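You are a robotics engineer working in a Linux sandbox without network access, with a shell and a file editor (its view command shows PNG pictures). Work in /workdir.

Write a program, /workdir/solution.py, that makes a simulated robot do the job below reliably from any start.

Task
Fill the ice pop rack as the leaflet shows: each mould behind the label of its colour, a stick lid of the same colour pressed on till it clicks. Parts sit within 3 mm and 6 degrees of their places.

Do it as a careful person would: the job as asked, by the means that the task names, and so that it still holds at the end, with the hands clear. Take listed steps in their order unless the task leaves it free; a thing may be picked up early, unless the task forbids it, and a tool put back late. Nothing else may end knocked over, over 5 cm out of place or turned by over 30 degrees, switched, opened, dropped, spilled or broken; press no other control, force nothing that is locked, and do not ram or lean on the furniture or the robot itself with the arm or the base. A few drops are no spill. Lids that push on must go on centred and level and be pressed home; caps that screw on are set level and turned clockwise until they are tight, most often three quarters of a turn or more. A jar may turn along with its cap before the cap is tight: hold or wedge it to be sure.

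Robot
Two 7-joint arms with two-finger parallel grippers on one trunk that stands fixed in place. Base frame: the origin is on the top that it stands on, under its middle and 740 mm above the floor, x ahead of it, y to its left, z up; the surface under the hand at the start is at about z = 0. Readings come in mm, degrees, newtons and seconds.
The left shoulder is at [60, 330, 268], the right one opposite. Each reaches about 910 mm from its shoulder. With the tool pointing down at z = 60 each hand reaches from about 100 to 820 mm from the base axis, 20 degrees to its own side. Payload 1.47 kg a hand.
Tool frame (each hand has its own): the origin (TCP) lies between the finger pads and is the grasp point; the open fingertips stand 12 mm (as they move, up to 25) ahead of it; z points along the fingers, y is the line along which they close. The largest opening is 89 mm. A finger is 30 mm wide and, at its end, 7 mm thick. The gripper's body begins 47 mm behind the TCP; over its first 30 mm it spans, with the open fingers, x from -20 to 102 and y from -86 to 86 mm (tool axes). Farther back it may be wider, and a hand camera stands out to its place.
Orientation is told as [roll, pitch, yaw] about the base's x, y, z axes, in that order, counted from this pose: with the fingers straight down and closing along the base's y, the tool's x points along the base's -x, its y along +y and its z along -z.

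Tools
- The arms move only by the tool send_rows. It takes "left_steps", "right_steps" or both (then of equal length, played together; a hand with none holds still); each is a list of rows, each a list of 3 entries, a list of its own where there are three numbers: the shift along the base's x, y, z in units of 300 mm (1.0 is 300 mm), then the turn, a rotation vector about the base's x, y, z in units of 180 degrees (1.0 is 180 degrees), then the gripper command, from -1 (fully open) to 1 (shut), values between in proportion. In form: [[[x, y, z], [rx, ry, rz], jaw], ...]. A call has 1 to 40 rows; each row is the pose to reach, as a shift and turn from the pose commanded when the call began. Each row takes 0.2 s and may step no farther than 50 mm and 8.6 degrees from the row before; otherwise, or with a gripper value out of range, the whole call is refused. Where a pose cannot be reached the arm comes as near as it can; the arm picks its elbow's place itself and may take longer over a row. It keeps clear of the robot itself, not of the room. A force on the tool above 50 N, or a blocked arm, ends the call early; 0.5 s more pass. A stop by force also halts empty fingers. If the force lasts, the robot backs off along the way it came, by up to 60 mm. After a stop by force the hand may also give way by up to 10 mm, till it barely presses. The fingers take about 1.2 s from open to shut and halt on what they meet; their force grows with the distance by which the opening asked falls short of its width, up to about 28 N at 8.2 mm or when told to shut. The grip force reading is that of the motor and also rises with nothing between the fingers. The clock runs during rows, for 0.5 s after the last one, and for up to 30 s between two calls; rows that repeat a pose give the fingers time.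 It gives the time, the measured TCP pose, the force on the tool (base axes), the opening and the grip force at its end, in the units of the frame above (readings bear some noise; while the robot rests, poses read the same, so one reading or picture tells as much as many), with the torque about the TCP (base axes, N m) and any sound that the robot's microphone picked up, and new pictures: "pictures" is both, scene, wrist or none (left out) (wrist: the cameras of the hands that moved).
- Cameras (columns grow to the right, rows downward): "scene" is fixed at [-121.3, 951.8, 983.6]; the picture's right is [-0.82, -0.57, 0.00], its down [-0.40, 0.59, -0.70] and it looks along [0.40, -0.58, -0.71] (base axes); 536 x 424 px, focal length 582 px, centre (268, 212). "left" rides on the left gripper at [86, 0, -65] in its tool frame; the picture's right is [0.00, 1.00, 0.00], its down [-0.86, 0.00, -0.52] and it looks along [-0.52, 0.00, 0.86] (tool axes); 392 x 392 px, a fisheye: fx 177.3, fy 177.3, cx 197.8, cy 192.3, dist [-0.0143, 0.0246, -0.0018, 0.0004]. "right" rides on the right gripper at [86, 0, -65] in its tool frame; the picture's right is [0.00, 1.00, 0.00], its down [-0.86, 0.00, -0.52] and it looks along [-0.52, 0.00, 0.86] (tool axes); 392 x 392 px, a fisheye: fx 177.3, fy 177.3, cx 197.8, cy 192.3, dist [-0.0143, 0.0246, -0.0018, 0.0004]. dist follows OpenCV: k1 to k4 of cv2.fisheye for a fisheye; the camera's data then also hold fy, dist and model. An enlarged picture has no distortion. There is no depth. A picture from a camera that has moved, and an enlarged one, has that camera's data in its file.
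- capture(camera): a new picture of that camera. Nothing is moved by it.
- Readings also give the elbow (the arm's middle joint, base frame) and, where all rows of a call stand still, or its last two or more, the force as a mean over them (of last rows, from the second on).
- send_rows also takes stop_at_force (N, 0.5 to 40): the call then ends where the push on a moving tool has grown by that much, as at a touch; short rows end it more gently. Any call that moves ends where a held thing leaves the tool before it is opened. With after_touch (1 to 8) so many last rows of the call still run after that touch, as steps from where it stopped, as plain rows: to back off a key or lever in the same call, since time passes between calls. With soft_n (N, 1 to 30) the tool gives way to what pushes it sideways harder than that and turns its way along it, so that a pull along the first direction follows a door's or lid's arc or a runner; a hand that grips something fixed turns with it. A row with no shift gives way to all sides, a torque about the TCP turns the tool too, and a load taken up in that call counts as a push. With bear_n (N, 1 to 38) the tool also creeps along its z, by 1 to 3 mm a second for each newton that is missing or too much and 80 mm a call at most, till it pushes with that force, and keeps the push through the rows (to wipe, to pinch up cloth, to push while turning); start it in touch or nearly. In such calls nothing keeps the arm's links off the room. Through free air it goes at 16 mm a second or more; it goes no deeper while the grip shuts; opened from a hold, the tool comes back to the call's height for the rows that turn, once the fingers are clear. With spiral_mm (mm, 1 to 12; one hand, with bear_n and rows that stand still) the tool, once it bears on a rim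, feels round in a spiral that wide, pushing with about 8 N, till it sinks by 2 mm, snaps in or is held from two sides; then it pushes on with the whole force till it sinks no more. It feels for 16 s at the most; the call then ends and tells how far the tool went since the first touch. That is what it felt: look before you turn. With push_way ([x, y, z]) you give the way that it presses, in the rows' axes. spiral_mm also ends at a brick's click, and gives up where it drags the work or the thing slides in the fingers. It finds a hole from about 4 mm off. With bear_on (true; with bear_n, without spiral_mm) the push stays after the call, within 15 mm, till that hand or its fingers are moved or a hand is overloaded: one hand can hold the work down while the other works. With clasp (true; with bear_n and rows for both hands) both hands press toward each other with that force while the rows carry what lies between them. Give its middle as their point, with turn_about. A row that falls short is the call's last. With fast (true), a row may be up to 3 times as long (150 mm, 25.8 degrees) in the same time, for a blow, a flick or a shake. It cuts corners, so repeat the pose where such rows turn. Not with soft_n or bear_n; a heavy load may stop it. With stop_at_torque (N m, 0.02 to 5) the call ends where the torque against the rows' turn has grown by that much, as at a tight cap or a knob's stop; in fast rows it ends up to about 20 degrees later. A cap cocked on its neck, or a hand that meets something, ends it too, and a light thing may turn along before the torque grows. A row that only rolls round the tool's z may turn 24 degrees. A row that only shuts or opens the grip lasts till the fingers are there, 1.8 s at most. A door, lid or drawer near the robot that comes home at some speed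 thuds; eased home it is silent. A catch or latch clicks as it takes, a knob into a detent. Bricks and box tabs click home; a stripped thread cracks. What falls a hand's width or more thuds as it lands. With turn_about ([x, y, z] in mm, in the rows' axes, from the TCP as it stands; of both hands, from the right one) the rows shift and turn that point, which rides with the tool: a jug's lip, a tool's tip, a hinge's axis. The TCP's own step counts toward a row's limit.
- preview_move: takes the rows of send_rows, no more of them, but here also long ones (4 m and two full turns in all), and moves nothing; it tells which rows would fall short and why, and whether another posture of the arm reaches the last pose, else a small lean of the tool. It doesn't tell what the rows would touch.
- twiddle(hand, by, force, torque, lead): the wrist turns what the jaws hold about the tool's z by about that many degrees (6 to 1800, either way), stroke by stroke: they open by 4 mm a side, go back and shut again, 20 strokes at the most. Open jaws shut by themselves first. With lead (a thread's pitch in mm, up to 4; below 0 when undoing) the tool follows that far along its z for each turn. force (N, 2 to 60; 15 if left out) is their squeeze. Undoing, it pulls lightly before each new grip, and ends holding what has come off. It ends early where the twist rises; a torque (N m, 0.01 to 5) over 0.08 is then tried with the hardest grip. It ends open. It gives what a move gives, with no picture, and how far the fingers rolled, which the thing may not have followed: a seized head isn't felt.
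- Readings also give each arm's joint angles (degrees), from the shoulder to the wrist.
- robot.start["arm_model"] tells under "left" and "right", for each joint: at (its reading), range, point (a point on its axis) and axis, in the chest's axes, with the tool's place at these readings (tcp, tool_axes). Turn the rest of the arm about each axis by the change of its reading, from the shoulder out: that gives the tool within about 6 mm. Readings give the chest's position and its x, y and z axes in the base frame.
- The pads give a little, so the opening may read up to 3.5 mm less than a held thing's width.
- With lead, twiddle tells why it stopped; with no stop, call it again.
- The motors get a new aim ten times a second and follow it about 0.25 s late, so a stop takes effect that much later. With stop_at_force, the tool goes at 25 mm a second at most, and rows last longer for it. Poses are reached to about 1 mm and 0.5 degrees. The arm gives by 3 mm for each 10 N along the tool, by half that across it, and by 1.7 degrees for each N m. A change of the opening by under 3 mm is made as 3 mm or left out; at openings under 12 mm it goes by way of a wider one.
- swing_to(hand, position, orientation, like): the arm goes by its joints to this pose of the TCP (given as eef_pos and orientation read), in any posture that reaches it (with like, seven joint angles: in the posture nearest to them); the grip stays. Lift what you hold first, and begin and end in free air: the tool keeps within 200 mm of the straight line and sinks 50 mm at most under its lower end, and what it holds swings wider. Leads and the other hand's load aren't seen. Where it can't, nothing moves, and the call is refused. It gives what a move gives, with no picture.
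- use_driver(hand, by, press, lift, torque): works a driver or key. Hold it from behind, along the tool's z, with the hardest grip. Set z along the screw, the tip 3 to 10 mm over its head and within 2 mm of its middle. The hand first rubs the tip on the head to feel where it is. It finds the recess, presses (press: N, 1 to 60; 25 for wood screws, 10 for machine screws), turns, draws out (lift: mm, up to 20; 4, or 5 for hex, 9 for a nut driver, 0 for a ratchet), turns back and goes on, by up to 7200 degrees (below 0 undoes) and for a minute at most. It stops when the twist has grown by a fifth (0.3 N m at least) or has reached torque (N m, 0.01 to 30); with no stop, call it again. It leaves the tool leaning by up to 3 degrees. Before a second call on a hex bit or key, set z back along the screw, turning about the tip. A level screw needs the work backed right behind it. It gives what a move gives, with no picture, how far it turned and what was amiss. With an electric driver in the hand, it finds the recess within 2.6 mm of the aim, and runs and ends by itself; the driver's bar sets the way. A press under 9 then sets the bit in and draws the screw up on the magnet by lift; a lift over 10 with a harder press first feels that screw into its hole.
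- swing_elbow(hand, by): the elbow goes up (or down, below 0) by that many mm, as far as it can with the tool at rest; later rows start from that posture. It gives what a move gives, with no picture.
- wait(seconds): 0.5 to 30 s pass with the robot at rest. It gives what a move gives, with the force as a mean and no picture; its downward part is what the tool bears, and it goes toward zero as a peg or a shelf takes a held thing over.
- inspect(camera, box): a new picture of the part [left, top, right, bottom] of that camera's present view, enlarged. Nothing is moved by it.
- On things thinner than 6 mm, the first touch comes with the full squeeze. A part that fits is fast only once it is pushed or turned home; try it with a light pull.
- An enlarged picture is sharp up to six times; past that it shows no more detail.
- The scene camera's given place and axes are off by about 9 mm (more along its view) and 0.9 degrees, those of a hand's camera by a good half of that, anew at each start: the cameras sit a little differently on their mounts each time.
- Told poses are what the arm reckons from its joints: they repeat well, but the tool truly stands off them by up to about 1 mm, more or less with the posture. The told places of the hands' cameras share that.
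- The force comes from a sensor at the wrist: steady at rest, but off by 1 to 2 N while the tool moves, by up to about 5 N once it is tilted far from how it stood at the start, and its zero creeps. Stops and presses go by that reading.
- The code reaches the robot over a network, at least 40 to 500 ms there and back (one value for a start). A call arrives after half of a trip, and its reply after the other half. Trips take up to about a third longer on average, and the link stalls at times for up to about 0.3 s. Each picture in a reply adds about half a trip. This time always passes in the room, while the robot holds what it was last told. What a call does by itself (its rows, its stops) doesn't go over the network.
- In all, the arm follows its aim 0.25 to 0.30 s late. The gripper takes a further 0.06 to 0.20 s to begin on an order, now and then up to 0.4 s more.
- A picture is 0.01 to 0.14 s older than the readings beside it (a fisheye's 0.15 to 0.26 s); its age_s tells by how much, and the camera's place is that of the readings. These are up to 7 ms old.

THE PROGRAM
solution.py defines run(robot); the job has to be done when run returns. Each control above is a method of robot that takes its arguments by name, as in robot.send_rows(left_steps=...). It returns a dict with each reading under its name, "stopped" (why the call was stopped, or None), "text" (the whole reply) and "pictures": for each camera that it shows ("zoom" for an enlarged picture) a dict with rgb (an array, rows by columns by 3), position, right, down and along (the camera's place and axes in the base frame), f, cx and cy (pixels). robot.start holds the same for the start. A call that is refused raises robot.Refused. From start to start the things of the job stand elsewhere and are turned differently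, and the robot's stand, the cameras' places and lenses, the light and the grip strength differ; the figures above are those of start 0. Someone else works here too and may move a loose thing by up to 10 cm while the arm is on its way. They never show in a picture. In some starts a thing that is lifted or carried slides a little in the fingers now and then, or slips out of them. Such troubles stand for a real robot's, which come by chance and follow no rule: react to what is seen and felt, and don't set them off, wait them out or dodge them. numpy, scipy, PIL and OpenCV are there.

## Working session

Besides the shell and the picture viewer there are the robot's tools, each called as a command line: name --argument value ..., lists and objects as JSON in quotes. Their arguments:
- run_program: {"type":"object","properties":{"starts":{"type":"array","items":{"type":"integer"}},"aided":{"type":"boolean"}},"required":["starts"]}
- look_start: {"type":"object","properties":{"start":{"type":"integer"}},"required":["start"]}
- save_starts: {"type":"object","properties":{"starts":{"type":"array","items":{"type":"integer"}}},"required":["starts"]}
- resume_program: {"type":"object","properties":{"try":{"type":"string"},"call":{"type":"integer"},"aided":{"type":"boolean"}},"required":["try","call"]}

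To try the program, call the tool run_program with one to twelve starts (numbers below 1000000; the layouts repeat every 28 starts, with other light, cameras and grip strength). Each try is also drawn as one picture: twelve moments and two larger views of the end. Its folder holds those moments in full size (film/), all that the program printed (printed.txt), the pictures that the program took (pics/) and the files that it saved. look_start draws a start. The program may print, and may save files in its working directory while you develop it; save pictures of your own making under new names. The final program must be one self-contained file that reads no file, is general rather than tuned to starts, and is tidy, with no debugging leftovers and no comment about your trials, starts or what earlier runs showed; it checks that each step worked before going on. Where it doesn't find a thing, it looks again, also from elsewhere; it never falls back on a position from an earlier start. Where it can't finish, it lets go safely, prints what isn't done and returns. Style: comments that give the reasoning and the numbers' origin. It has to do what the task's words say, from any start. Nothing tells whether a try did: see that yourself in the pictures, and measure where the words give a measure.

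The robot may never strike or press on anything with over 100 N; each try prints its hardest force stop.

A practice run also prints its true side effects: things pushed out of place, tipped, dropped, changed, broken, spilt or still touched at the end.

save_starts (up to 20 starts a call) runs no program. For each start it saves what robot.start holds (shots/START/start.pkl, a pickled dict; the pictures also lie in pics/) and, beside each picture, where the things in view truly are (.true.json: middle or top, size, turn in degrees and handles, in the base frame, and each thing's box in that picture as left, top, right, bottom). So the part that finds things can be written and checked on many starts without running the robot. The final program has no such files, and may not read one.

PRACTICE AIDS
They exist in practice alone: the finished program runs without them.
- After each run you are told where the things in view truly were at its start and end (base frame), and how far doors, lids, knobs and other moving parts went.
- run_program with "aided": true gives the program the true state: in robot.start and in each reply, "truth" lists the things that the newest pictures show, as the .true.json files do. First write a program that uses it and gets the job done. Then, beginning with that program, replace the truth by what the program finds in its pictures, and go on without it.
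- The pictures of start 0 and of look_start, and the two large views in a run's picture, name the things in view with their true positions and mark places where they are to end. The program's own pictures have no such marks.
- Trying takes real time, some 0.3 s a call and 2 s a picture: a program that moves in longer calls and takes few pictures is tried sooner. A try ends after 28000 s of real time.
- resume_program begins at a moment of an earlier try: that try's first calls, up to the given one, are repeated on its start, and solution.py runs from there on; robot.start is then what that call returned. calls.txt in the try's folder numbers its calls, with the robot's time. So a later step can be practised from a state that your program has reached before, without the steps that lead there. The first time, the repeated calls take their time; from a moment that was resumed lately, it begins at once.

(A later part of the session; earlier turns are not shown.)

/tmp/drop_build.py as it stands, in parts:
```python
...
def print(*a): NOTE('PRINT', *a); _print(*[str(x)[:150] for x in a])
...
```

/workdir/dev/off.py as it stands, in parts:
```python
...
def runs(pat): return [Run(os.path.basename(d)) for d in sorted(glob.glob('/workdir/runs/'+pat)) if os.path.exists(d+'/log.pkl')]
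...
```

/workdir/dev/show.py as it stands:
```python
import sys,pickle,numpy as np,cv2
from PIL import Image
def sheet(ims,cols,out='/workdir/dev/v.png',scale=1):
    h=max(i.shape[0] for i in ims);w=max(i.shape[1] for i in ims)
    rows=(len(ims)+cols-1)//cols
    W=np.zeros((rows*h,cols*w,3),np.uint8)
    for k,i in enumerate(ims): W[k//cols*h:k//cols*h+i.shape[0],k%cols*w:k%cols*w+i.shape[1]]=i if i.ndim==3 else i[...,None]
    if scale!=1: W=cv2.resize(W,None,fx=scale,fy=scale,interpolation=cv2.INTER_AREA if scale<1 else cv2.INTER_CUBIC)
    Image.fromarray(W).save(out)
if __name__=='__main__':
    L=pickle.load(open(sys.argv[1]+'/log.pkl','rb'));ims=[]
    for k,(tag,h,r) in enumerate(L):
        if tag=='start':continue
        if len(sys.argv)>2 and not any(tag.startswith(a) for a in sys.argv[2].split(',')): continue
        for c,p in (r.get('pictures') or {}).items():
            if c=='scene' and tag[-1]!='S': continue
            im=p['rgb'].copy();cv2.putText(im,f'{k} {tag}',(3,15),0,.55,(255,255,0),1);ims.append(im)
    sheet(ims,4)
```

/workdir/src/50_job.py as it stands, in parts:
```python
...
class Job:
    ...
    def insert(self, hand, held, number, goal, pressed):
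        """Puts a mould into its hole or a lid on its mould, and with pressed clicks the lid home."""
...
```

```bash
cd /workdir && cat -n src/50_job.py | sed -n 1,270p
```

```text
     1	
     2	# ---------------------------------------------------------------- the job
     3	
     4	class Mishap(Exception):
     5	    """A step that didn't work; the job goes on from a fresh look."""
     6	
     7	
     8	# Places to look over a hand's side of the top from, as (x, y, yaw) for the left hand.
     9	STATIONS = [(340, 170, 90), (300, 290, 175), (330, 420, 90)]
    10	# Places to look round for a lost part; together they cover what the hands reach.
    11	HUNTING_SPOTS = [(x, y) for x in (160, 370) for y in (-500, -300, -100, 100, 300, 500)]
    12	TRAVEL_HEIGHT = 215.0
    13	
    14	
    15	class Job:
    16	    def __init__(self, robot):
    17	        self.robot = robot
    18	        self.hands = [Hand(robot, "left"), Hand(robot, "right")]
    19	        self.scene = Scene(self.hands)
    20	        self.active = None              # the hand that is over the work
    21	        self.taking = None              # the part that it is taking or holds, and the grasp
    22	        self.bad_grasps = []
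    23	        self.lost_at = {}               # by kind and colour, where a part was last known to be
    24	        self.sought = set()             # kinds and colours of which one was hunted in vain
    25	
    26	    # ------------------------------------------------------------ getting about
    27	
    28	    def go(self, hand, path, **options):
    29	        why = hand.move(path, **options)
    30	        if why:
    31	            raise Mishap(f"the {hand.name} hand stopped: {why}")
    32	
    33	    def park(self, hand):
    34	        # 300 mm is above the leaflet, the tallest thing here.
    35	        self.go(hand, hand.route(pose([280, 480 * hand.side, 300], 120 * hand.side), 300))
    36	
    37	    def use(self, hand):
    38	        """Only one hand at a time is over the work."""
    39	        other, self.active = self.active, self.active or hand
    40	        if other not in (None, hand):
    41	            self.park(other)
    42	        self.active = hand
    43	
    44	    def nearest_hands(self, point):
    45	        return sorted(self.hands, key=lambda hand: np.linalg.norm(point[:2] - hand.shoulder))
    46	
    47	    def ready(self, hand, point):
    48	        """Brings a hand into play for work at this point."""
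    49	        self.use(hand)
    50	        if np.linalg.norm(point[:2] - hand.shoulder) < 220:
    51	            # Work far across leaves the elbow swung aside; near the shoulder it has to be up.
    52	            self.go(hand, hand.route(pose([330, 330 * hand.side, TRAVEL_HEIGHT], 120 * hand.side), TRAVEL_HEIGHT))
    53	            hand.lift_elbow()
    54	
    55	    def look_from(self, hand, goal, height=TRAVEL_HEIGHT):
    56	        self.use(hand)
    57	        self.go(hand, hand.route(goal, height), look=True)
    58	        return hand.view
    59	
    60	    def over(self, hand, point, z, yaw):
    61	        """An upright pose over a point, or as near as the trunk and the arm's column allow."""
    62	        spot = np.array(point[:2], float)
    63	        for centre in (np.zeros(2), hand.shoulder):
    64	            spot = centre + (spot - centre) * max(1.0, 165 / (np.linalg.norm(spot - centre) + 1e-6))
    65	        p = pose([*spot, z], yaw)
    66	        while hand.cramped(p):
    67	            p[2] += 5
    68	        return p
    69	
    70	    def look_round(self, hand, point):
    71	        """Pictures of a point from three sides, with the fingers above anything that may lie there."""
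    72	        self.use(hand)
    73	        if hand.elbow[2] < 400:
    74	            hand.lift_elbow()
    75	        middle, views = hand.easy_yaw(self.over(hand, point, 190, 0)), []
    76	        for yaw in middle + np.array([100, 0, -100]) * (1 if hand.aim[3] > middle else -1):
    77	            p = self.over(hand, point, 190, yaw)
    78	            if hand.reaches(hand.route(p, TRAVEL_HEIGHT)):
    79	                views.append(self.look_from(hand, p))
    80	        if len(views) < 2:
    81	            raise Mishap(f"the {hand.name} hand can't look at {np.round(point[:2])}")
    82	        return views
    83	
    84	    def choose(self, hand, options, kind, height, without=None):
    85	        """Of (cost, pose) options, the cheapest that has room and that the arm reaches, or None."""
    86	        points, columns, rated = gripper_points(kind), self.scene.columns(without), {}
    87	        for cost, p in options:
    88	            # The wrist's last joint ends at 175 degrees; a lean shifts that somewhat.
    89	            if abs(p[3] - hand.easy_yaw(p)) < 140:
    90	                room = self.scene.clearance(p, points, columns)
    91	                # A graze is the last resort: the way in stops at a light touch.
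    92	                cost += 4 * max(0.0, 12 - room) + 50 * max(0.0, 1 - room) + 6 * hand.cramped(p)
    93	                alike = tuple(np.round(p / [60, 60, 1000, 1, 1]))
    94	                if room > -3 and cost < rated.get(alike, (np.inf,))[0]:
    95	                    rated[alike] = (cost, p)
    96	        for _, p in sorted(rated.values(), key=lambda pair: pair[0])[:60]:
    97	            if hand.reaches(hand.route(p, height)):
    98	                return p
    99	        return None
   100	
   101	    # ------------------------------------------------------------ the rack
   102	
   103	    def find_rack(self):
   104	        for hand in self.hands:
   105	            for x, y, yaw in ((300, 120, 90), (300, 280, 90), (300, 0, 90), (260, 120, 160)):
   106	                view = self.look_from(hand, pose([x, y * hand.side, 300], yaw * hand.side))
   107	                score, *rack, _ = search_rack(view, (320, 0), (200, 400), np.arange(-45, 46, 3), self.scene.free_holes())
   108	                NOTE("rack search", round(score, 2), np.round(rack))
   109	                if score > 0.6:                         # the rack gives 0.8, the drainer under 0.5
   110	                    self.scene.rack = np.array(rack)
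   111	                    return
   112	        raise Mishap("the rack is nowhere to be seen")
   113	
   114	    def study_rack(self, hand):
   115	        """Calibrates a hand's camera on the empty rack, and reads the labels."""
   116	        scene = self.scene
   117	        for attempt in range(3):
   118	            views = []
   119	            for x, y, z, yaw in ((0, 60, 170, 90), (-50, 0, 170, 165), (0, 30, 230, 50), (-75, 0, 145, 10)):
   120	                at = rack_point(scene.rack, [x, (y + 20 * attempt) * hand.side, z + 10 * attempt])
   121	                views.append(self.look_from(hand, pose(at, scene.rack[2] + yaw * hand.side), 170))
   122	            rack = calibrate(hand, views, scene.rack)
   123	            if rack is None:
   124	                self.find_rack()
   125	                continue
   126	            scene.rack, scene.labels = rack, scene.labels or read_labels(views[-1:], rack)
   127	            if scene.labels:
   128	                return
   129	        raise Mishap("the rack and its labels can't be made out")
   130	
   131	    def survey(self, hand):
   132	        """Notes the parts that stand on a hand's side, and forgets those that no longer do."""
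   133	        scene = self.scene
   134	        views = [self.look_from(hand, pose([x, y * hand.side, 250], yaw * hand.side)) for x, y, yaw in STATIONS]
   135	        seen = scene.standing(views, (330, 270 * hand.side), (290, 350))
   136	        scene.loose = [part for part in scene.loose if part.stray or part.at[1] * hand.side < 0 or part.among(seen)]
   137	        scene.note(seen)
   138	        scene.note_drainer()
   139	
   140	    # ------------------------------------------------------------ finding a part
   141	
   142	    def measure(self, hand, part):
   143	        """Measures a stray part from three sides. Returns how clearly it shows."""
   144	        views = self.look_round(hand, part.middle())
   145	        for score, found in self.scene.strays(views, part.kind, part.colour, part.middle()[:2], 42, part)[:1]:
   146	            part.at, part.axis = found.at, found.axis
   147	            if part.kind == "mould" and part.tilt() > 0:
   148	                fit_part(views, part, (2, 2, 2), (4, 4, 4))
   149	            if 0 < part.tilt() < 7:                     # within the error of the fit, it stands
   150	                part.axis = UP
   151	                fit_part(views, part, (2, 2, 2), (0.01,) * 3)
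   152	            if part.kind == "lid" and part.tilt() < 30:
   153	                find_handle(views, part)
   154	            NOTE("measured", part, np.round(part.at, 1), np.round(part.axis, 2), round(score, 2))
   155	            return score
   156	        return 0.0
   157	
   158	    def hunt(self, kind, colour):
   159	        """Looks for a missing part, first where it was last known to be or else among its kind, and
   160	        notes it. A fallen part in the clear scores 0.5 or more, and chance likenesses up to 0.4."""
   161	        scene, best = self.scene, (0.42, None)
   162	        fellows = [part.at for part in scene.loose if part.kind == kind] or [scene.rack]
   163	        start = self.lost_at.get((kind, colour), np.mean(fellows, 0))[:2]
   164	        for spot in [start, *sorted(np.array(HUNTING_SPOTS, float), key=lambda s: np.linalg.norm(s - start))]:
   165	            hand = self.nearest_hands(spot)[0]
   166	            self.ready(hand, spot)
   167	            views = self.look_round(hand, spot)
   168	            if any((part.kind, part.colour) == (kind, colour) for part in scene.note(scene.standing(views, spot, (200, 200)))):
   169	                return
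   170	            for score, part in scene.strays(views, kind, colour, spot, 150)[:3]:
   171	                if score > 0.4 and best[0] < 0.5:
   172	                    best = max(best, (self.measure(hand, part), part), key=lambda pair: pair[0])
   173	            if best[0] >= 0.5:
   174	                break
   175	        if best[1]:
   176	            scene.loose.append(best[1])
   177	        else:
   178	            self.sought.add((kind, colour))
   179	            scene.phantoms.clear()      # one of them may have been the part after all
   180	
   181	    def next_part(self, kind, colour):
   182	        """The loose part to take next. A lost one is found first, as it may lie in the way."""
   183	        scene = self.scene
   184	
   185	        def known():
   186	            return [part for part in scene.loose if (part.kind, part.colour) == (kind, colour)]
   187	
   188	        due = sum(scene.labels[n % 3] == colour for n in set(range(6)) - scene.placed[kind])
   189	        if len(known()) < due and not (known() and (kind, colour) in self.sought):
   190	            self.hunt(kind, colour)
   191	        # Parts close to a shoulder need a leaning hand and so room beside them: they come last.
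   192	        return min(known(), default=None, key=lambda part: (
   193	            part.mishaps // 3, not part.stray, min(abs(np.linalg.norm(part.at[:2] - h.shoulder) - 330) for h in self.hands)))
   194	
   195	    def lose(self, part, why):
   196	        self.scene.loose = [other for other in self.scene.loose if other is not part]
   197	        self.lost_at[part.kind, part.colour] = part.at
   198	        self.sought.discard((part.kind, part.colour))
   199	        raise Mishap(f"{part} {why}")
   200	
   201	    # ------------------------------------------------------------ picking
   202	
   203	    def plan_grasp(self, hand, part):
   204	        options = [(cost, p) for cost, p in grasps(hand, part)
   205	                   if all(np.linalg.norm((p - bad) / [20, 20, 20, 20, 7]) > 1 for bad in self.bad_grasps)]
   206	        return self.choose(hand, options, part.kind, hand.aim[2], part)
   207	
   208	    def aim_at(self, hand, part):
   209	        """Looks at a part from near by, and returns the grasp for it or None."""
   210	        if part.stray:
   211	            if self.measure(hand, part) < 0.4:
   212	                self.lose(part, "is no longer where it was")
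   213	            hand.lift_elbow()
   214	            return self.plan_grasp(hand, part)
   215	        grasp = self.plan_grasp(hand, part)
   216	        for _ in range(3):
   217	            if grasp is None:
   218	                break
   219	            # From 60 mm over the grasp the fingertips are above every part.
   220	            spot = self.over(hand, part.at, grasp[2] + 60, grasp[3])
   221	            seen = self.scene.standing([self.look_from(hand, spot, spot[2])], part.at[:2], (110, 110))
   222	            now = part.among(seen)
   223	            if now is None:
   224	                # Other things may have been moved with it.
   225	                self.survey(hand)
   226	                if part not in self.scene.loose:
   227	                    self.lose(part, "is no longer where it was")
   228	                part.stray = True
   229	                return self.aim_at(hand, part)
   230	            part.at, part.yaw = now.at, now.yaw
   231	            # From one picture the kind of a neighbour is unsure; like stands beside like.
   232	            self.scene.note([other for other in seen if other.kind == part.kind])
   233	            grasp = self.plan_grasp(hand, part)
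   234	            # A handle's way is best judged from along it.
   235	            if part.kind == "mould" or grasp is None or abs(wrap(grasp[3] - spot[3], 180)) < 25:
   236	                break
   237	        return grasp
   238	
   239	    def between_fingers(self, hand, part):
   240	        # A rim or a disc in its place scores 0.5 or more, and one that is 10 mm off under 0.4.
   241	        spots = level_grid(part.at[:2], (1.5, 1.5), part.at[2], 1.5)
   242	        axes = part.axis + 0 * spots
   243	        return likeness([hand.view], lambda eye: outline_of(part.kind, spots, axes, eye, 28), 6).max() > 0.42
   244	
   245	    def check_hold(self, hand, part):
   246	        if not HOLDING[part.kind][0] < hand.gap < HOLDING[part.kind][1]:
   247	            raise Mishap(f"the fingers are {hand.gap} mm apart and don't hold {part}")
   248	
   249	    def pick(self, part):
   250	        """Takes a part. Returns the hand and the part in that hand's tool axes."""
   251	        for hand in self.nearest_hands(part.at):
   252	            self.ready(hand, part.at)
   253	            self.go(hand, [raised(hand.aim, max(hand.aim[2], TRAVEL_HEIGHT))], gap=OPENING[part.kind])
   254	            grasp = self.aim_at(hand, part)
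   255	            if grasp is not None:
   256	                break
   257	        else:
   258	            raise Mishap(f"there is no way to take {part}")
   259	        NOTE("grasp", part, np.round(grasp, 1))
   260	        self.taking = (part, grasp)
   261	        self.go(hand, hand.route(shifted(grasp, -45 * axes_of(grasp)[:, 2]), hand.aim[2]))
   262	        self.go(hand, [grasp], guard=6, step=5, look=not part.stray)
   263	        if not part.stray and not self.between_fingers(hand, part):
   264	            raise Mishap(f"{part} isn't between the fingers")
   265	        hand.grip(0.0)
   266	        NOTE("gap", hand.gap)
   267	        if part.stray and part.mishaps and hand.gap < HOLDING[part.kind][0]:
   268	            self.scene.phantoms.append(part)
   269	            self.lose(part, "isn't where it seems to be")
   270	        self.check_hold(hand, part)
```

```bash
cd /workdir && cat -n src/50_job.py | sed -n 270,520p
```

```text
   270	        self.check_hold(hand, part)
   271	        self.scene.loose.remove(part)
   272	        self.scene.phantoms.clear()     # this part may come to lie at one's place
   273	        return hand, as_held(hand, part)
   274	
   275	    def lift(self, hand, held, goal):
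   276	        """Lifts a part so that it passes 15 mm over whatever stands near its way to
   277	        the goal pose. Returns the hand's height."""
   278	        way = np.linspace(hand.tcp[:2], goal[:2], 20)
   279	        tops = [top for part in self.scene.parts() for x, y, r, top in part.columns()
   280	                if np.linalg.norm(way - [x, y], axis=1).min() < r + 80]
   281	        hanging = max(depth_below(held.kind, axes_of(p) @ held.axis) - (axes_of(p) @ held.at)[2]
   282	                      for p in np.linspace(hand.aim, goal, 5))
   283	        height = max(max([HOME["mould"], *tops]) + 15 + max(hanging, 30), hand.aim[2] + 20)
   284	        # Close to its shoulder the arm finds its way up only in small steps, and a stray part may be caught.
   285	        near = np.linalg.norm(hand.tcp[:2] - hand.shoulder) < 220
   286	        stray = self.taking[0].stray
   287	        self.go(hand, [raised(hand.aim, height)], step=5 if near or stray else 25, guard=10 if stray else None)
   288	        return height
   289	
   290	    def let_go(self, hand, held):
   291	        """Opens the fingers and draws them back along themselves."""
   292	        hand.grip(OPENING[held.kind])
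   293	        self.taking = None
   294	        self.lost_at[held.kind, held.colour] = hand.tcp
   295	        self.go(hand, [shifted(hand.aim, -40 * hand.axes[:, 2]), shifted(hand.aim, -40 * hand.axes[:, 2] + 30 * UP)],
   296	                step=20, look=True)
   297	
   298	    # ------------------------------------------------------------ placing
   299	
   300	    def plan_entry(self, hand, held, number, aligned):
   301	        """The pose that holds a part at home in a hole, or None."""
   302	        # A lid's handle goes along the rows; the camera best hangs over the places still free.
   303	        turns = (-90, 90, 270) if aligned else range(-90, 271, 15)
   304	        options = [(abs(t - 90) / 5, pose_for(held, self.scene.home(held.kind, number), self.scene.rack[2] + t * hand.side))
   305	                   for t in turns]
   306	        return self.choose(hand, options, held.kind, 180.0)
   307	
   308	    def insert(self, hand, held, number, goal, pressed):
   309	        """Puts a mould into its hole or a lid on its mould, and with pressed clicks the lid home."""
   310	        scene, kind = self.scene, held.kind
   311	        twist = goal[3] - scene.rack[2]
   312	
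   313	        def over(rise):
   314	            return pose_for(held, scene.home(kind, number) + rise * UP, scene.rack[2] + twist)
   315	
   316	        # Where the mould's lower end is 10 mm over the plate, or the stick's over the rim.
   317	        entry = (RACK_TOP if kind == "mould" else HOME["mould"]) + 10 + depth_below(kind, UP) - HOME[kind]
   318	        height = self.lift(hand, held, goal)
   319	        self.go(hand, hand.route(raised(over(entry), max(height, over(entry)[2])), height), look=True)
   320	        for attempt in range(3):
   321	            for _ in range(3):
   322	                if not scene.track_rack([hand.view], held):
   323	                    raise Mishap("the rack isn't where it was")
   324	                # A mould's length tells its distance well. A lid's disc does so less well than the grasp did.
   325	                track_held(hand, held, kind == "mould" or attempt or self.taking[0].tilt())
   326	                if abs(lean_for(held) - goal[4]) > 30:
   327	                    raise Mishap(f"{held} has swung round in the fingers")
   328	                moved = np.linalg.norm((over(entry) - hand.aim) / [1.5, 1.5, 20, 2, 2])
   329	                self.go(hand, [over(entry)], step=15, look=moved > 1)
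   330	                if moved <= 1:
   331	                    break
   332	            hand.heard = ""
   333	            if not hand.move([over(10)], guard=4, step=5):
   334	                hand.move([over(-6)], guard=3, step=1.5)
   335	            short = hand.tcp[2] - over(0)[2]
   336	            NOTE("touch", round(short, 1), hand.force, hand.gap)
   337	            self.check_hold(hand, held)
   338	            # A part may have slid a little; one that meets a rim stops about 40 mm short.
   339	            if short < 10 and (not pressed or self.press(hand)):
   340	                return self.let_go(hand, held)
   341	            self.go(hand, [raised(hand.aim, over(entry + 5)[2])], step=10, look=True)
   342	        raise Mishap(f"{held} doesn't go home")
   343	
   344	    def press(self, hand):
   345	        """Presses a lid on till it clicks. The arm gives like a spring, so each 2 mm
   346	        asked add about 4 N; a push fit takes 35 N at most."""
   347	        def clicked():
   348	            return "snap" in hand.heard or "click" in hand.heard
   349	
   350	        for _ in range(18):
   351	            # Following the sideways force lets the lid centre itself on the rim.
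   352	            if clicked() or hand.force[2] > 40 or hand.move(
   353	                    [shifted(hand.aim, np.r_[0.2 * hand.force[:2], -2.0])], step=1, rest=2, pressing=True):
   354	                break
   355	        NOTE("pressed", hand.force, hand.heard, np.round(hand.tcp - hand.aim[:3], 1))
   356	        hand.move([raised(hand.aim, hand.tcp[2])], step=3, pressing=True)
   357	        return clicked()
   358	
   359	    def plan_laying(self, hand, held):
   360	        """The pose that sets a part down on a free spot, as near upright as the hold
   361	        allows, and turned so that a leaning hand has room to take it again."""
   362	        scene, options = self.scene, []
   363	        points, columns = gripper_points(held.kind), scene.columns()
   364	        spots = level_grid((scene.rack[0] - 20, 220 * hand.side), (90, 240), 40, 30)
   365	        worth = (np.minimum(scene.room(spots, columns, 3.0), 100) - np.linalg.norm(spots - hand.tcp, axis=1) / 20
   366	                 - np.maximum(0, 330 - np.linalg.norm(spots[:, :2] - hand.shoulder, axis=1)) / 3)
   367	        for i, off in itertools.product(np.argsort(-worth)[:10], range(-120, 121, 30)):
   368	            azimuth = hand.easy_yaw(spots[i]) + off
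   369	            again = pose(spots[i], azimuth, 50)
   370	            cost = 4 * max(0.0, 12 - scene.clearance(again, points, columns)) + 3 * hand.cramped(again, 30.0) - worth[i]
   371	            for rest, half, limit in itertools.product(RESTING[held.kind], (-180, 0, 180), (30, 55)):
   372	                wanted = wrap(lean_for(held) + (-rest if half else rest))
   373	                lean = np.clip(wanted, -limit, limit)
   374	                axis = axes_of(pose(UP, azimuth + half, lean)) @ held.axis
   375	                p = pose_for(held, [*spots[i, :2], depth_below(held.kind, axis)], azimuth + half, lean)
   376	                # Where a fingertip would be lowest, the part is let go that much higher.
   377	                higher = max(0.0, 6 - (p[:3] + points[points[:, 2] > 0] @ axes_of(p).T)[:, 2].min())
   378	                options.append((cost + 2 * rest + 12 * abs(wanted - lean) + abs(lean) / 2 + 3 * higher, shifted(p, higher * UP)))
   379	        return self.choose(hand, sorted(options, key=lambda pair: pair[0])[:400], held.kind, 180.0)
   380	
   381	    def lay_down(self, hand, held):
   382	        goal = self.plan_laying(hand, held)
   383	        if goal is None:
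   384	            raise Mishap(f"there is no way to set {held} down")
   385	        NOTE("lay", np.round(goal, 1), np.round(axes_of(goal) @ held.axis, 2))
   386	        self.go(hand, hand.route(shifted(goal, 25 * UP), self.lift(hand, held, goal)))
   387	        hand.move([shifted(goal, -6 * UP)], guard=3, step=3)
   388	        NOTE("touch", round(hand.tcp[2] - goal[2], 1), hand.force, hand.gap)
   389	        self.check_hold(hand, held)
   390	        part = Part(held.kind, held.colour, hand.tcp + hand.axes @ held.at, hand.axes @ held.axis, stray=True)
   391	        self.let_go(hand, held)
   392	        self.scene.loose.append(part)
   393	
   394	    def advance(self, part, number):
   395	        """Takes a part and puts it home. One that has fallen is first set upright, in
   396	        as many steps as that takes: a mould on the top, a lid loosely on its mould."""
   397	        scene, kind = self.scene, part.kind
   398	        hand, held = self.pick(part)
   399	        final = part.tilt() < 15 and (kind == "mould" or hand.gap < HANDLE_THICK + 3)
   400	        goal = None
   401	        if final or kind == "lid" and abs(lean_for(held)) < 42:
   402	            goal = self.plan_entry(hand, held, number, final and kind == "lid")
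   403	        if goal is None:
   404	            return self.lay_down(hand, held)
   405	        self.insert(hand, held, number, goal, final and kind == "lid")
   406	        if not final:
   407	            return scene.loose.append(Part(kind, part.colour, scene.home(kind, number) + 4 * UP, stray=True))
   408	        # A lid that has clicked is on; the last look checks it once more.
   409	        if not (scene.in_place([hand.view], kind, number) or kind == "lid"
   410	                or scene.in_place(self.look_round(hand, scene.home(kind, number)), kind, number)):
   411	            raise Mishap(f"{part} doesn't sit in its place")
   412	        scene.placed[kind].add(number)
   413	
   414	    # ------------------------------------------------------------ the whole
   415	
   416	    def make_safe(self):
   417	        """Puts back what the hand still holds, opens it and lifts it clear."""
   418	        hand, taking, self.taking = self.active, self.taking, None
   419	        hand.read(self.robot.wait(seconds=1.5))         # what has fallen comes to rest
   420	        if taking:
   421	            part, grasp = taking
   422	            if part not in self.scene.loose and hand.gap < HOLDING[part.kind][0]:
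   423	                self.lost_at[part.kind, part.colour] = hand.tcp
   424	                self.sought.discard((part.kind, part.colour))
   425	            else:
   426	                self.bad_grasps.append(grasp)
   427	                if part not in self.scene.loose:
   428	                    if np.linalg.norm(hand.tcp[:2] - grasp[:2]) > 10:
   429	                        hand.move(hand.route(shifted(grasp, 70 * UP), TRAVEL_HEIGHT))
   430	                    hand.move([shifted(grasp, -4 * UP)], guard=3, step=4)
   431	                    self.scene.loose.append(part)
   432	            hand.grip(max(OPENING[part.kind], hand.gap + 10 * (hand.asked_gap == 0)))
   433	            hand.move([shifted(hand.aim, -30 * hand.axes[:, 2])], step=10)
   434	        hand.move([raised(hand.aim, max(hand.aim[2], TRAVEL_HEIGHT))], step=10)
   435	
   436	    def check_rack(self):
   437	        """Pictures of the rack from three sides; finds it anew if it has been moved."""
   438	        hand = self.active
   439	        views = self.look_round(hand, self.scene.rack)
   440	        if not self.scene.track_rack(views):
   441	            self.find_rack()
   442	            views = self.look_round(hand, self.scene.rack)
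   443	            self.scene.track_rack(views)
   444	        return views
   445	
   446	    def fill(self, kind, number):
   447	        """Gets a part into a hole, through whatever goes wrong on the way."""
   448	        colour, troubled = self.scene.labels[number % 3], False
   449	        for _ in range(12):
   450	            part = None
   451	            try:
   452	                if troubled:
   453	                    self.check_rack()
   454	                part, troubled = self.next_part(kind, colour), False
   455	                if part is None:
   456	                    print(f"no loose {colour} {kind} is to be seen")
   457	                    return
   458	                self.advance(part, number)
   459	                if number in self.scene.placed[kind]:
   460	                    return
   461	            except (Mishap, self.robot.Refused) as why:
   462	                print(f"{why}; trying again")
   463	                troubled = True
   464	                if part:
   465	                    part.mishaps += 1
   466	                self.make_safe()
   467	
   468	    def work(self):
   469	        for hand in self.hands[::-1]:
   470	            self.park(hand)
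   471	        self.find_rack()
   472	        for hand in self.hands:
   473	            self.study_rack(hand)
   474	            self.survey(hand)
   475	        NOTE("labels", self.scene.labels, self.scene.drainer)
   476	        # The leaflet's order: the back row and then the front row, first of moulds and then of lids.
   477	        steps = [("mould", n) for n in (0, 1, 2, 3, 4, 5)] + [("lid", n) for n in (2, 1, 0, 5, 4, 3)]
   478	        placed = self.scene.placed
   479	        for kind, number in 2 * steps:                  # the second round takes up what the first left
   480	            if number not in placed[kind] and (kind == "mould" or number in placed["mould"]):
   481	                self.fill(kind, number)
   482	        views = self.check_rack()
   483	        for number in sorted(placed["lid"]):
   484	            if not (self.scene.in_place(views, "lid", number) or self.scene.in_place(
   485	                    self.look_round(self.active, self.scene.home("lid", number)), "lid", number)):
   486	                print(f"the lid in {place_name(number)} clicked, but isn't clearly seen in its place")
   487	
   488	    def finish(self):
   489	        """Lets go, gets the hands clear and tells what isn't done."""
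   490	        try:
   491	            if self.active:
   492	                if self.taking:
   493	                    self.make_safe()
   494	                self.park(self.active)
   495	        except (Mishap, self.robot.Refused) as why:
   496	            print(why)
   497	        missing = [f"the {kind} in {place_name(n)}" for kind, done in self.scene.placed.items() for n in range(6) if n not in done]
   498	        print("not done: " + ", ".join(missing) if missing else "all done: six moulds are in place with their lids clicked on")
   499	
   500	
   501	def place_name(number):
   502	    return f"the {('back', 'front')[number // 3]} row's {('left', 'middle', 'right')[number % 3]} hole"
   503	
   504	
   505	def run(robot):
   506	    job = Job(robot)
   507	    try:
   508	        job.work()
   509	    except (Mishap, robot.Refused) as why:
   510	        print(why)
   511	    finally:
   512	        job.finish()
```

```bash
cd /workdir && ls runs | tail -8; d=$(ls -d runs/025_82* | head -1); ls $d; grep -n "measured\|grasp\|held\|pressed\|touch\|trying\|lay" $d/printed.txt | tail -70; cat dev/hook.py; cat dev/drop.py
```

```text
024_start72
024_start75
025_start77
025_start78
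025_start79
025_start81
025_start82
025_start83
__pycache__
dev
pics
runs
shots
solution.py
src
src_v1
start0


# ===== dev hook =====
import pickle as _pk, traceback as _tb, sys as _sys
_real_run = run
_notes = []; _spy = [None]
_print = print
def NOTE(*a): _notes.append('#%d ' % (len(_spy[0].log) - 1) + ' '.join(str(x) for x in a))
def print(*a): NOTE('PRINT', *a); _print(*[str(x)[:150] for x in a])
class _Spy:
    def __init__(s, r): s.r = r; s.start = r.start; s.Refused = r.Refused; s.log = [('start', {}, r.start, [])]
    def __getattr__(s, n):
        f = getattr(s.r, n)
        def g(**k):
            try: out = f(**k)
            except s.Refused as e: NOTE('REFUSED', n, e); raise
            fr = _sys._getframe(1); st = []
            while fr and len(st) < 7: st.append(fr.f_code.co_name); fr = fr.f_back
            s.log.append((n, k, out, st + ['']))
            if n != 'preview_move' and (out.get('stopped') or out.get('heard')):
                NOTE('   t=%s' % out.get('clock'), st[1:3], str(out.get('stopped'))[:70], out.get('heard') or '')
            return out
        return g
def run(robot):
    spy = _spy[0] = _Spy(robot)
    try: _real_run(spy)
    except Exception: _tb.print_exc(file=_sys.stdout, limit=-3)
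    _pk.dump(spy.log, open('log.pkl', 'wb')); open('notes.txt', 'w').write('\n'.join(_notes) + '\n')

# ===== dev: injected drops =====
import random as _rd
_rng = _rd.Random()
_orig_move, _orig_adv = Hand.move, Job.advance
_armed, _plan, _count = [None], [None], [0]
def _move(self, path, **k):
    fr = _sys._getframe(1)
    where = fr.f_back.f_code.co_name if fr.f_code.co_name == 'go' else ''
    if _armed[0] is not None and (where == 'insert' and k.get('look') and _armed[0] >= 0 or where == 'lift' and _armed[0] < 0):
        frac, _armed[0] = _armed[0] % 1, None
        real = self.robot.send_rows
        class R:
            def send_rows(s, **o):
                key = self.name + '_steps'; rows = o[key]; n = max(1, int(frac * (len(rows) - 3)))
                jaw = 1 - 2 * (self.gap + 9) / 89
                real(**{key: rows[:n] + [[r[0], r[1], jaw] for r in (rows + 3 * rows[-1:])[n:n + 3]]})
                r = dict(real(**{key: [[[0, 0, 0], [0, 0, 0], 1.0]]})); r['stopped'] = 'INJECTED the held thing left the tool'; return r
        keep, self.robot = self.robot, R()
        try: return _orig_move(self, path, **k)
        finally: self.robot = keep
    return _orig_move(self, path, **k)
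Hand.move = _move
def _adv(self, part, number):
    if _plan[0] is None:
        _rng.seed(int(self.scene.rack[1] * 1000))
        _plan[0] = {('mould', n) for n in _rng.sample(range(6), NM)} | {('lid', n) for n in _rng.sample(range(6), NL)}
    _armed[0] = None
    if (part.kind, number) in _plan[0]:
        _plan[0].discard((part.kind, number)); _armed[0] = _rng.uniform(-0.2, 1)
    return _orig_adv(self, part, number)
Job.advance = _adv
NM, NL = 2, 3ls: cannot access 'runs/025_82*': No such file or directory
grep: /printed.txt: No such file or directory
```

```bash
cd /workdir && d=runs/025_start82; ls $d; grep -n "measured\|grasp\|held\|pressed\|touch\|trying\|lay" $d/notes.txt | tail -75; cat dev/endchk.py
```

```text
calls.txt
film
film.png
log.pkl
mount.pkl
notes.txt
pics
printed.txt
solution.py
117:#244 grasp the orange mould [347.7 230.4  30.1 100.   55. ]
119:#248 lay [348.3 228.9  78.1 279.2 -30.9] [-0.  0.  1.]
120:#252    t=621.6 ['_move', 'lay_down'] stopped in row 10 (left hand): the force on the tool changed by as muc 
121:#252 touch 1.5 [1.  0.  1.5] 40.8
123:#261 measured the orange mould [349.8 220.   65.5] [-0.  0.  1.] 0.73
124:#263 grasp the orange mould [349.8 220.   71.6  92.    0. ]
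127:#269 held [ 2.  -1.5  0. ] 0.94 1.0 [-1.1 -0.   3.8] [-0.02  0.   -1.  ]
129:#270 held [2.  1.5 0. ] 0.93 1.0 [-1.9  0.   4.6] [-0.01  0.   -1.  ]
131:#273 touch 0.0 [0.1 0.9 0.9] 41.6
140:#280 grasp the orange lid [ 324.7 -270.8   85.9 -105.     0. ]
143:#286 held [ 0.  -1.5  0. ] 0.79 0.97 [ 0.4 -0.5 26.9] [ 0.  0. -1.]
145:#287 held [ 0.  -1.5  0. ] 0.72 0.93 [ 0.7 -0.5 26.6] [ 0.  0. -1.]
147:#290 touch 2.8 [0.2 0.  0.3] 6.8
149:#294 pressed [-2.44 -1.65 14.53] snap [1.4 1.3 6.9]
154:#301 grasp the purple lid [ 304.9 -332.9   85.9 -105.     0. ]
156:#307 PRINT the right hand stopped: INJECTED the held thing left the tool; trying again
166:#327 grasp the purple lid [ 304.5 -333.1   85.9 -105.     0. ]
169:#333 held [2.  1.5 0. ] 0.89 0.97 [-0.7 -0.4 28.3] [ 0.  0. -1.]
171:#334 held [ 0.  -1.5  0. ] 0.81 0.97 [-0.1 -0.3 28.1] [ 0.  0. -1.]
173:#337 touch 0.9 [ 0.4 -0.1  0.6] 6.8
175:#341 pressed [-2.62 -3.94 16.57] snap [0.6 1.2 6.6]
180:#348 grasp the white lid [ 343.1 -209.7   85.9 -108.     0. ]
183:#354 held [-2. -3.  0.] 0.76 0.93 [ 2.  -0.3 25.5] [-0.01  0.   -1.  ]
185:#355 held [2.  1.5 0. ] 0.54 0.9 [ 0.8 -0.4 27.6] [-0.01  0.   -1.  ]
187:#356 held [-2.  -4.5  0. ] 0.57 0.87 [ 2.5 -0.4 25.5] [-0.01  0.   -1.  ]
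189:#359 touch 3.6 [ 0.  -0.4  0.2] 6.8
191:#365 pressed [-0.85 -2.   18.4 ] snap [ 1.8  1.7 10.5]
195:#372 grasp the orange lid [ 271.7 -186.5   85.9 -108.     0. ]
197:#379 PRINT the right hand stopped: INJECTED the held thing left the tool; trying again
202:#401 measured the orange lid [ 222.3 -144.5   21.2] [-0.88 -0.24 -0.42] 0.59
204:#408 measured the orange lid [ 220.8 -144.6   22.2] [-0.87 -0.25 -0.43] 0.58
205:#410 grasp the orange lid [ 194.4 -152.3   28.2 -163.8   10. ]
207:#414 lay [ 279.  -466.5   47.5 -149.5  -39.4] [-0.79 -0.46  0.41]
208:#417    t=980.2 ['_move', 'lay_down'] stopped in row 10 (right hand): the force on the tool changed by as mu 
209:#417 touch 0.3 [ 1.3 -0.6 -0.2] 19.6
211:#426 measured the orange lid [ 290.1 -459.8   22.6] [-0.81 -0.46  0.35] 0.64
212:#429 grasp the orange lid [ 262.9 -475.4   37.3 -150.2   50. ]
213:#430 PRINT the right hand stopped: fell short; trying again
216:#448 measured the orange lid [ 289.5 -460.6   23.2] [-0.82 -0.47  0.33] 0.65
217:#450 grasp the orange lid [ 263.  -475.7   38.2 -150.3   40. ]
219:#455    t=1078.0 ['_move', 'go'] stopped in row 36 (right hand): the held thing left the tool; the comm thud
220:#455 PRINT the right hand stopped: stopped in row 36 (right hand): the held thing left the tool; the commanded pose is now the measured one; trying again
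225:#478 measured the orange lid [ 210.9 -517.8   22.1] [ 0.56  0.65 -0.51] 0.67
227:#485 measured the orange lid [ 210.8 -518.    19.1] [ 0.58  0.65 -0.49] 0.68
228:#487 grasp the orange lid [ 194.4 -536.4   41.7 -131.7  -40. ]
230:#492 lay [ 277.9 -432.3   33.6 -303.    13.2] [-0.5  -0.77  0.41]
231:#496    t=1196.4 ['_move', 'lay_down'] stopped in row 11 (right hand): the force on the tool changed by as mu 
232:#496 touch -5.8 [ 0.6 -0.6  0.4] 12.0
234:#505 measured the orange lid [ 240.7 -475.8   21.1] [-0.53 -0.73 -0.44] 0.7
235:#507 grasp the orange lid [ 259.1 -450.4   43.9 -125.9   55. ]
237:#512 lay [ 280.3 -428.5   32.1 -123.     5. ] [-0.5  -0.77  0.41]
238:#515    t=1241.5 ['_move', 'lay_down'] stopped in row 11 (right hand): the force on the tool changed by as mu 
239:#515 touch -5.6 [ 0.1 -0.6 -0.2] 12.0
241:#524 measured the orange lid [ 259.1 -454.5   21. ] [-0.52 -0.76  0.4 ] 0.62
242:#527 grasp the orange lid [ 241.7 -479.9   36.8 -124.6   50. ]
245:#534 held [4.  4.5 0. ] 0.5 0.79 [ 4.5 -0.2 39.5] [-0.29 -0.   -0.96]
247:#535 held [0. 0. 0.] 0.59 0.82 [ 4.9  0.1 38.9] [-0.29 -0.   -0.96]
249:#538 touch 2.3 [ 0.3 -0.5 -0.1] 19.6
251:#547 measured the orange lid [271.4 -76.   84. ] [-0.02 -0.2   0.98] 0.66
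252:#549 grasp the orange lid [ 270.8  -81.3  118.3 -159.     0. ]
255:#555 held [4. 3. 0.] 0.84 0.94 [-0.4 -0.3 36.3] [-0.09  0.   -1.  ]
257:#556 held [0. 0. 0.] 0.86 0.94 [ 0.3 -0.2 35.3] [-0.09 -0.   -1.  ]
259:#559 touch 3.3 [ 0.8 -0.2  0.5] 6.8
261:#565 pressed [-1.48  1.03 16.94] snap [1.8 3.6 8.9]
265:#574 grasp the purple lid [ 251.9 -247.9   92.9 -108.     0. ]
268:#580 held [2. 0. 0.] 0.87 1.0 [-1.6 -0.3 34.6] [-0. -0. -1.]
270:#581 held [ 0.  -1.5  0. ] 0.78 1.0 [-1.1 -0.3 34.7] [-0. -0. -1.]
272:#584 touch 1.1 [ 0.5 -0.4  0.3] 6.8
274:#588 pressed [-2.64 -4.09 15.16] snap [0.7 1.3 6.9]
277:#597 grasp the white lid [ 232.6 -309.3   92.6 -108.   -15. ]
280:#603 held [-2.   1.5  0. ] 0.65 0.95 [10.  -0.4 37. ] [-0.26  0.   -0.97]
282:#604 held [2.  1.5 0. ] 0.77 0.89 [ 8.5 -0.3 38.7] [-0.26  0.   -0.97]
284:#605 held [0. 0. 0.] 0.77 0.95 [ 8.6 -0.4 38.5] [-0.26  0.   -0.97]
286:#608 touch 1.5 [ 0.6 -0.1  0.3] 6.8
288:#611 pressed [-0.27 -3.49 11.42] snap [0.1 0.7 4.6]
# end state from the logged truth of the last pictures (aided runs)
from off import *
for R in runs(sys.argv[1]):
    T={}
    for n,k,r,st in R.log[-9:]:
        for t in r.get('truth',[]):
            if 'mould' in t['name'] or 'lid' in t['name']: T[(t['name'],tuple(np.round((np.array(t['centre'][:2])-R.thing('rack')[0]['centre'][:2])/39)))]=t
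    rk=np.array(R.thing('rack')[0]['centre'][:2]);worst=[0,0,0,0];n=0
    for (name,cell),t in T.items():
        c=np.array(t['centre']);good=abs(cell[0])==1 and cell[1]=={'w':2,'p':0,'o':-2}[name[0]];n+=good
        e=[np.linalg.norm(c[:2]-rk-39*np.array(cell)),abs(c[2]-(43 if 'mould' in name else 74)),t['tilt'],abs(wrap(t['yaw']-90,180)) if 'lid' in name else 0]
        worst=np.maximum(worst,e)
    print(R.d,n,'of',len(T),'xy,z,tilt,yaw',np.round(worst,1))
```

```bash
cd /workdir/dev && cat > /tmp/q.py <<'E'
import sys; sys.path.insert(0,'/workdir/dev')
from off import *
for R in runs('025_start82'):
    for i,(n,k,r,st) in enumerate(R.log):
        if 538<=i<=570:
            for t in r.get('truth',[]):
                c=np.array(t['centre'])
                if np.linalg.norm(c[:2]-[271,-78])<25 and 'orange' in t['name']: print(i,n,t['name'],np.round(c,1),t['tilt'],t['yaw'], r.get('right_orientation'))
E
OMP_NUM_THREADS=1 timeout 200 python3 /tmp/q.py
```

```text
538 send_rows orange ice pop mould [272. -78.  43.] 1 172.0 [-0.4, -16.8, -89.7]
538 send_rows orange stick lid [271. -73.  80.] 1 -170.0 [-0.4, -16.8, -89.7]
539 send_rows orange ice pop mould [271. -78.  43.] 0 172.0 [-0.4, -16.8, -89.7]
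539 send_rows orange stick lid [271. -74.  78.] 11 -171.0 [-0.4, -16.8, -89.7]
540 send_rows orange ice pop mould [271. -78.  43.] 0 172.0 [-0.4, -16.8, -89.7]
540 send_rows orange stick lid [271. -74.  78.] 11 -171.0 [-0.4, -16.8, -89.7]
541 send_rows orange ice pop mould [271. -78.  43.] 0 172.0 [-0.4, -16.7, -89.7]
541 send_rows orange stick lid [271. -74.  78.] 11 -171.0 [-0.4, -16.7, -89.7]
542 preview_move orange ice pop mould [271. -78.  43.] 0 172.0 None
542 preview_move orange stick lid [271. -74.  78.] 11 -171.0 None
543 send_rows orange ice pop mould [271. -78.  43.] 0 172.0 [-0.4, -0.1, -30.0]
543 send_rows orange stick lid [271. -74.  78.] 11 -171.0 [-0.4, -0.1, -30.0]
544 preview_move orange ice pop mould [271. -78.  43.] 0 172.0 None
544 preview_move orange stick lid [271. -74.  78.] 11 -171.0 None
545 send_rows orange ice pop mould [271. -78.  43.] 0 172.0 [-0.3, -0.3, -130.3]
545 send_rows orange stick lid [271. -74.  78.] 11 -171.0 [-0.3, -0.3, -130.3]
546 preview_move orange ice pop mould [271. -78.  43.] 0 172.0 None
546 preview_move orange stick lid [271. -74.  78.] 11 -171.0 None
547 send_rows orange ice pop mould [271. -78.  43.] 0 172.0 [-0.3, 0.0, 129.7]
547 send_rows orange stick lid [271. -74.  78.] 11 -171.0 [-0.3, 0.0, 129.7]
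548 swing_elbow orange ice pop mould [271. -78.  43.] 0 172.0 [-0.3, 0.0, 129.8]
548 swing_elbow orange stick lid [271. -74.  78.] 11 -171.0 [-0.3, 0.0, 129.8]
549 preview_move orange ice pop mould [271. -78.  43.] 0 172.0 None
549 preview_move orange stick lid [271. -74.  78.] 11 -171.0 None
550 send_rows orange ice pop mould [271. -78.  43.] 0 172.0 [-0.3, 0.2, -158.9]
550 send_rows orange stick lid [271. -74.  78.] 11 -171.0 [-0.3, 0.2, -158.9]
551 send_rows orange ice pop mould [271. -78.  43.] 0 172.0 [-0.3, 0.2, -159.0]
551 send_rows orange stick lid [271. -74.  78.] 11 -171.0 [-0.3, 0.2, -159.0]
552 send_rows orange ice pop mould [270. -78.  44.] 3 179.0 [-0.4, 0.3, -159.0]
552 send_rows orange stick lid [271. -81.  76.] 3 -159.0 [-0.4, 0.3, -159.0]
553 preview_move orange ice pop mould [270. -78.  44.] 3 179.0 None
553 preview_move orange stick lid [271. -81.  76.] 3 -159.0 None
554 send_rows orange ice pop mould [270. -77.  43.] 0 179.0 [-0.4, -0.2, -159.0]
554 send_rows orange stick lid [270. -82. 174.] 3 -159.0 [-0.4, -0.2, -159.0]
555 send_rows orange ice pop mould [270. -77.  43.] 0 179.0 [-0.2, -4.9, -89.8]
555 send_rows orange stick lid [271. -82. 175.] 8 -90.0 [-0.2, -4.9, -89.8]
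556 send_rows orange ice pop mould [270. -77.  43.] 0 179.0 [-0.2, -4.9, -89.9]
556 send_rows orange stick lid [271. -78. 131.] 8 -90.0 [-0.2, -4.9, -89.9]
557 send_rows orange ice pop mould [270. -77.  43.] 0 179.0 [-0.2, -4.9, -89.9]
557 send_rows orange stick lid [271. -79. 130.] 8 -90.0 [-0.2, -4.9, -89.9]
558 send_rows orange ice pop mould [270. -77.  43.] 0 179.0 [-0.3, -5.0, -90.4]
558 send_rows orange stick lid [270. -79.  84.] 8 -90.0 [-0.3, -5.0, -90.4]
559 send_rows orange ice pop mould [270. -77.  43.] 0 180.0 [-0.3, -5.0, -90.4]
559 send_rows orange stick lid [270. -79.  77.] 8 -90.0 [-0.3, -5.0, -90.4]
560 send_rows orange ice pop mould [270. -77.  43.] 0 180.0 [-0.2, -4.8, -90.3]
560 send_rows orange stick lid [271. -79.  77.] 8 -90.0 [-0.2, -4.8, -90.3]
561 send_rows orange ice pop mould [271. -77.  43.] 1 180.0 [-0.1, -4.6, -90.3]
561 send_rows orange stick lid [271. -78.  76.] 8 -90.0 [-0.1, -4.6, -90.3]
562 send_rows orange ice pop mould [271. -77.  43.] 2 180.0 [-0.1, -4.5, -90.3]
562 send_rows orange stick lid [271. -77.  76.] 8 -90.0 [-0.1, -4.5, -90.3]
563 send_rows orange ice pop mould [271. -77.  44.] 4 180.0 [-0.1, -4.3, -90.2]
563 send_rows orange stick lid [272. -76.  76.] 7 -90.0 [-0.1, -4.3, -90.2]
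564 send_rows orange ice pop mould [271. -77.  44.] 4 180.0 [-0.1, -4.3, -90.3]
564 send_rows orange stick lid [272. -76.  75.] 7 -90.0 [-0.1, -4.3, -90.3]
565 send_rows orange ice pop mould [272. -78.  44.] 6 180.0 [-0.2, -4.0, -90.2]
565 send_rows orange stick lid [272. -75.  74.] 7 -90.0 [-0.2, -4.0, -90.2]
566 send_rows orange ice pop mould [271. -79.  44.] 6 -180.0 [-0.1, -4.0, -90.1]
566 send_rows orange stick lid [271. -76.  75.] 6 -90.0 [-0.1, -4.0, -90.1]
567 send_rows orange ice pop mould [271. -79.  44.] 6 -180.0 [0.0, -4.0, -90.2]
567 send_rows orange stick lid [271. -76.  75.] 6 -90.0 [0.0, -4.0, -90.2]
568 send_rows orange ice pop mould [271. -79.  44.] 6 -180.0 [-0.5, -5.0, -90.1]
568 send_rows orange stick lid [271. -76.  75.] 6 -90.0 [-0.5, -5.0, -90.1]
569 send_rows orange ice pop mould [271. -79.  44.] 6 -180.0 [-0.5, 0.0, -119.9]
569 send_rows orange stick lid [271. -76.  75.] 6 -90.0 [-0.5, 0.0, -119.9]
570 swing_elbow orange ice pop mould [271. -79.  44.] 6 -180.0 [-0.4, -0.1, -119.9]
570 swing_elbow orange stick lid [271. -76.  75.] 6 -90.0 [-0.4, -0.1, -119.9]
```

```bash
cd /workdir/dev && cat > /tmp/q.py <<'E'
import sys; sys.path.insert(0,'/workdir/dev')
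from off import *
import collections
D=collections.defaultdict(list)
for pat in ('022_*','023_*','024_*','025_*'):
  for R in runs(pat):
    prev=None
    for i,(n,k,r,st) in enumerate(R.log):
        if n!='send_rows': continue
        side='left' if 'left_steps' in k else 'right'
        g=r[side+'_finger_gap']
        if 'insert' in st[:3] and 'lift' not in st and 'let_go' not in st and 'press' not in st:
            if k.get('stop_at_force')==4: g0=prev
            if k.get('stop_at_force')==3:
                D['mould' if g0>25 else 'lid'].append((round(g-g0,1),R.d,i,round(g0,1)))
        prev=g
for k,v in D.items():
    v.sort(); print(k,len(v),v[:8],v[-4:], collections.Counter(x[0] for x in v))
E
OMP_NUM_THREADS=1 timeout 500 python3 /tmp/q.py
```

```text
mould 187 [(-3.9, '023_start65', 290, 41.3), (-2.4, '025_start83', 244, 40.8), (-0.5, '025_start77', 125, 41.2), (-0.4, '025_start82', 33, 41.2), (0.0, '022_start140', 33, 42.0), (0.0, '022_start140', 49, 40.9), (0.0, '022_start140', 65, 41.6), (0.0, '022_start140', 101, 42.0)] [(0.0, '025_start83', 311, 41.5), (0.0, '025_start83', 328, 42.2), (0.4, '024_start69', 83, 40.4), (0.7, '025_start83', 50, 41.5)] Counter({0.0: 181, -3.9: 1, -2.4: 1, -0.5: 1, -0.4: 1, 0.4: 1, 0.7: 1})
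lid 191 [(0.0, '022_start140', 150, 6.6), (0.0, '022_start140', 172, 6.6), (0.0, '022_start140', 195, 6.6), (0.0, '022_start140', 222, 6.6), (0.0, '022_start140', 246, 6.6), (0.0, '022_start140', 268, 6.6), (0.0, '023_start52', 135, 6.8), (0.0, '023_start52', 158, 6.8)] [(0.0, '025_start83', 576, 6.8), (0.4, '023_start55', 279, 6.6), (0.7, '025_start77', 394, 18.9), (0.8, '025_start82', 538, 18.8)] Counter({0.0: 188, 0.4: 1, 0.7: 1, 0.8: 1})
```

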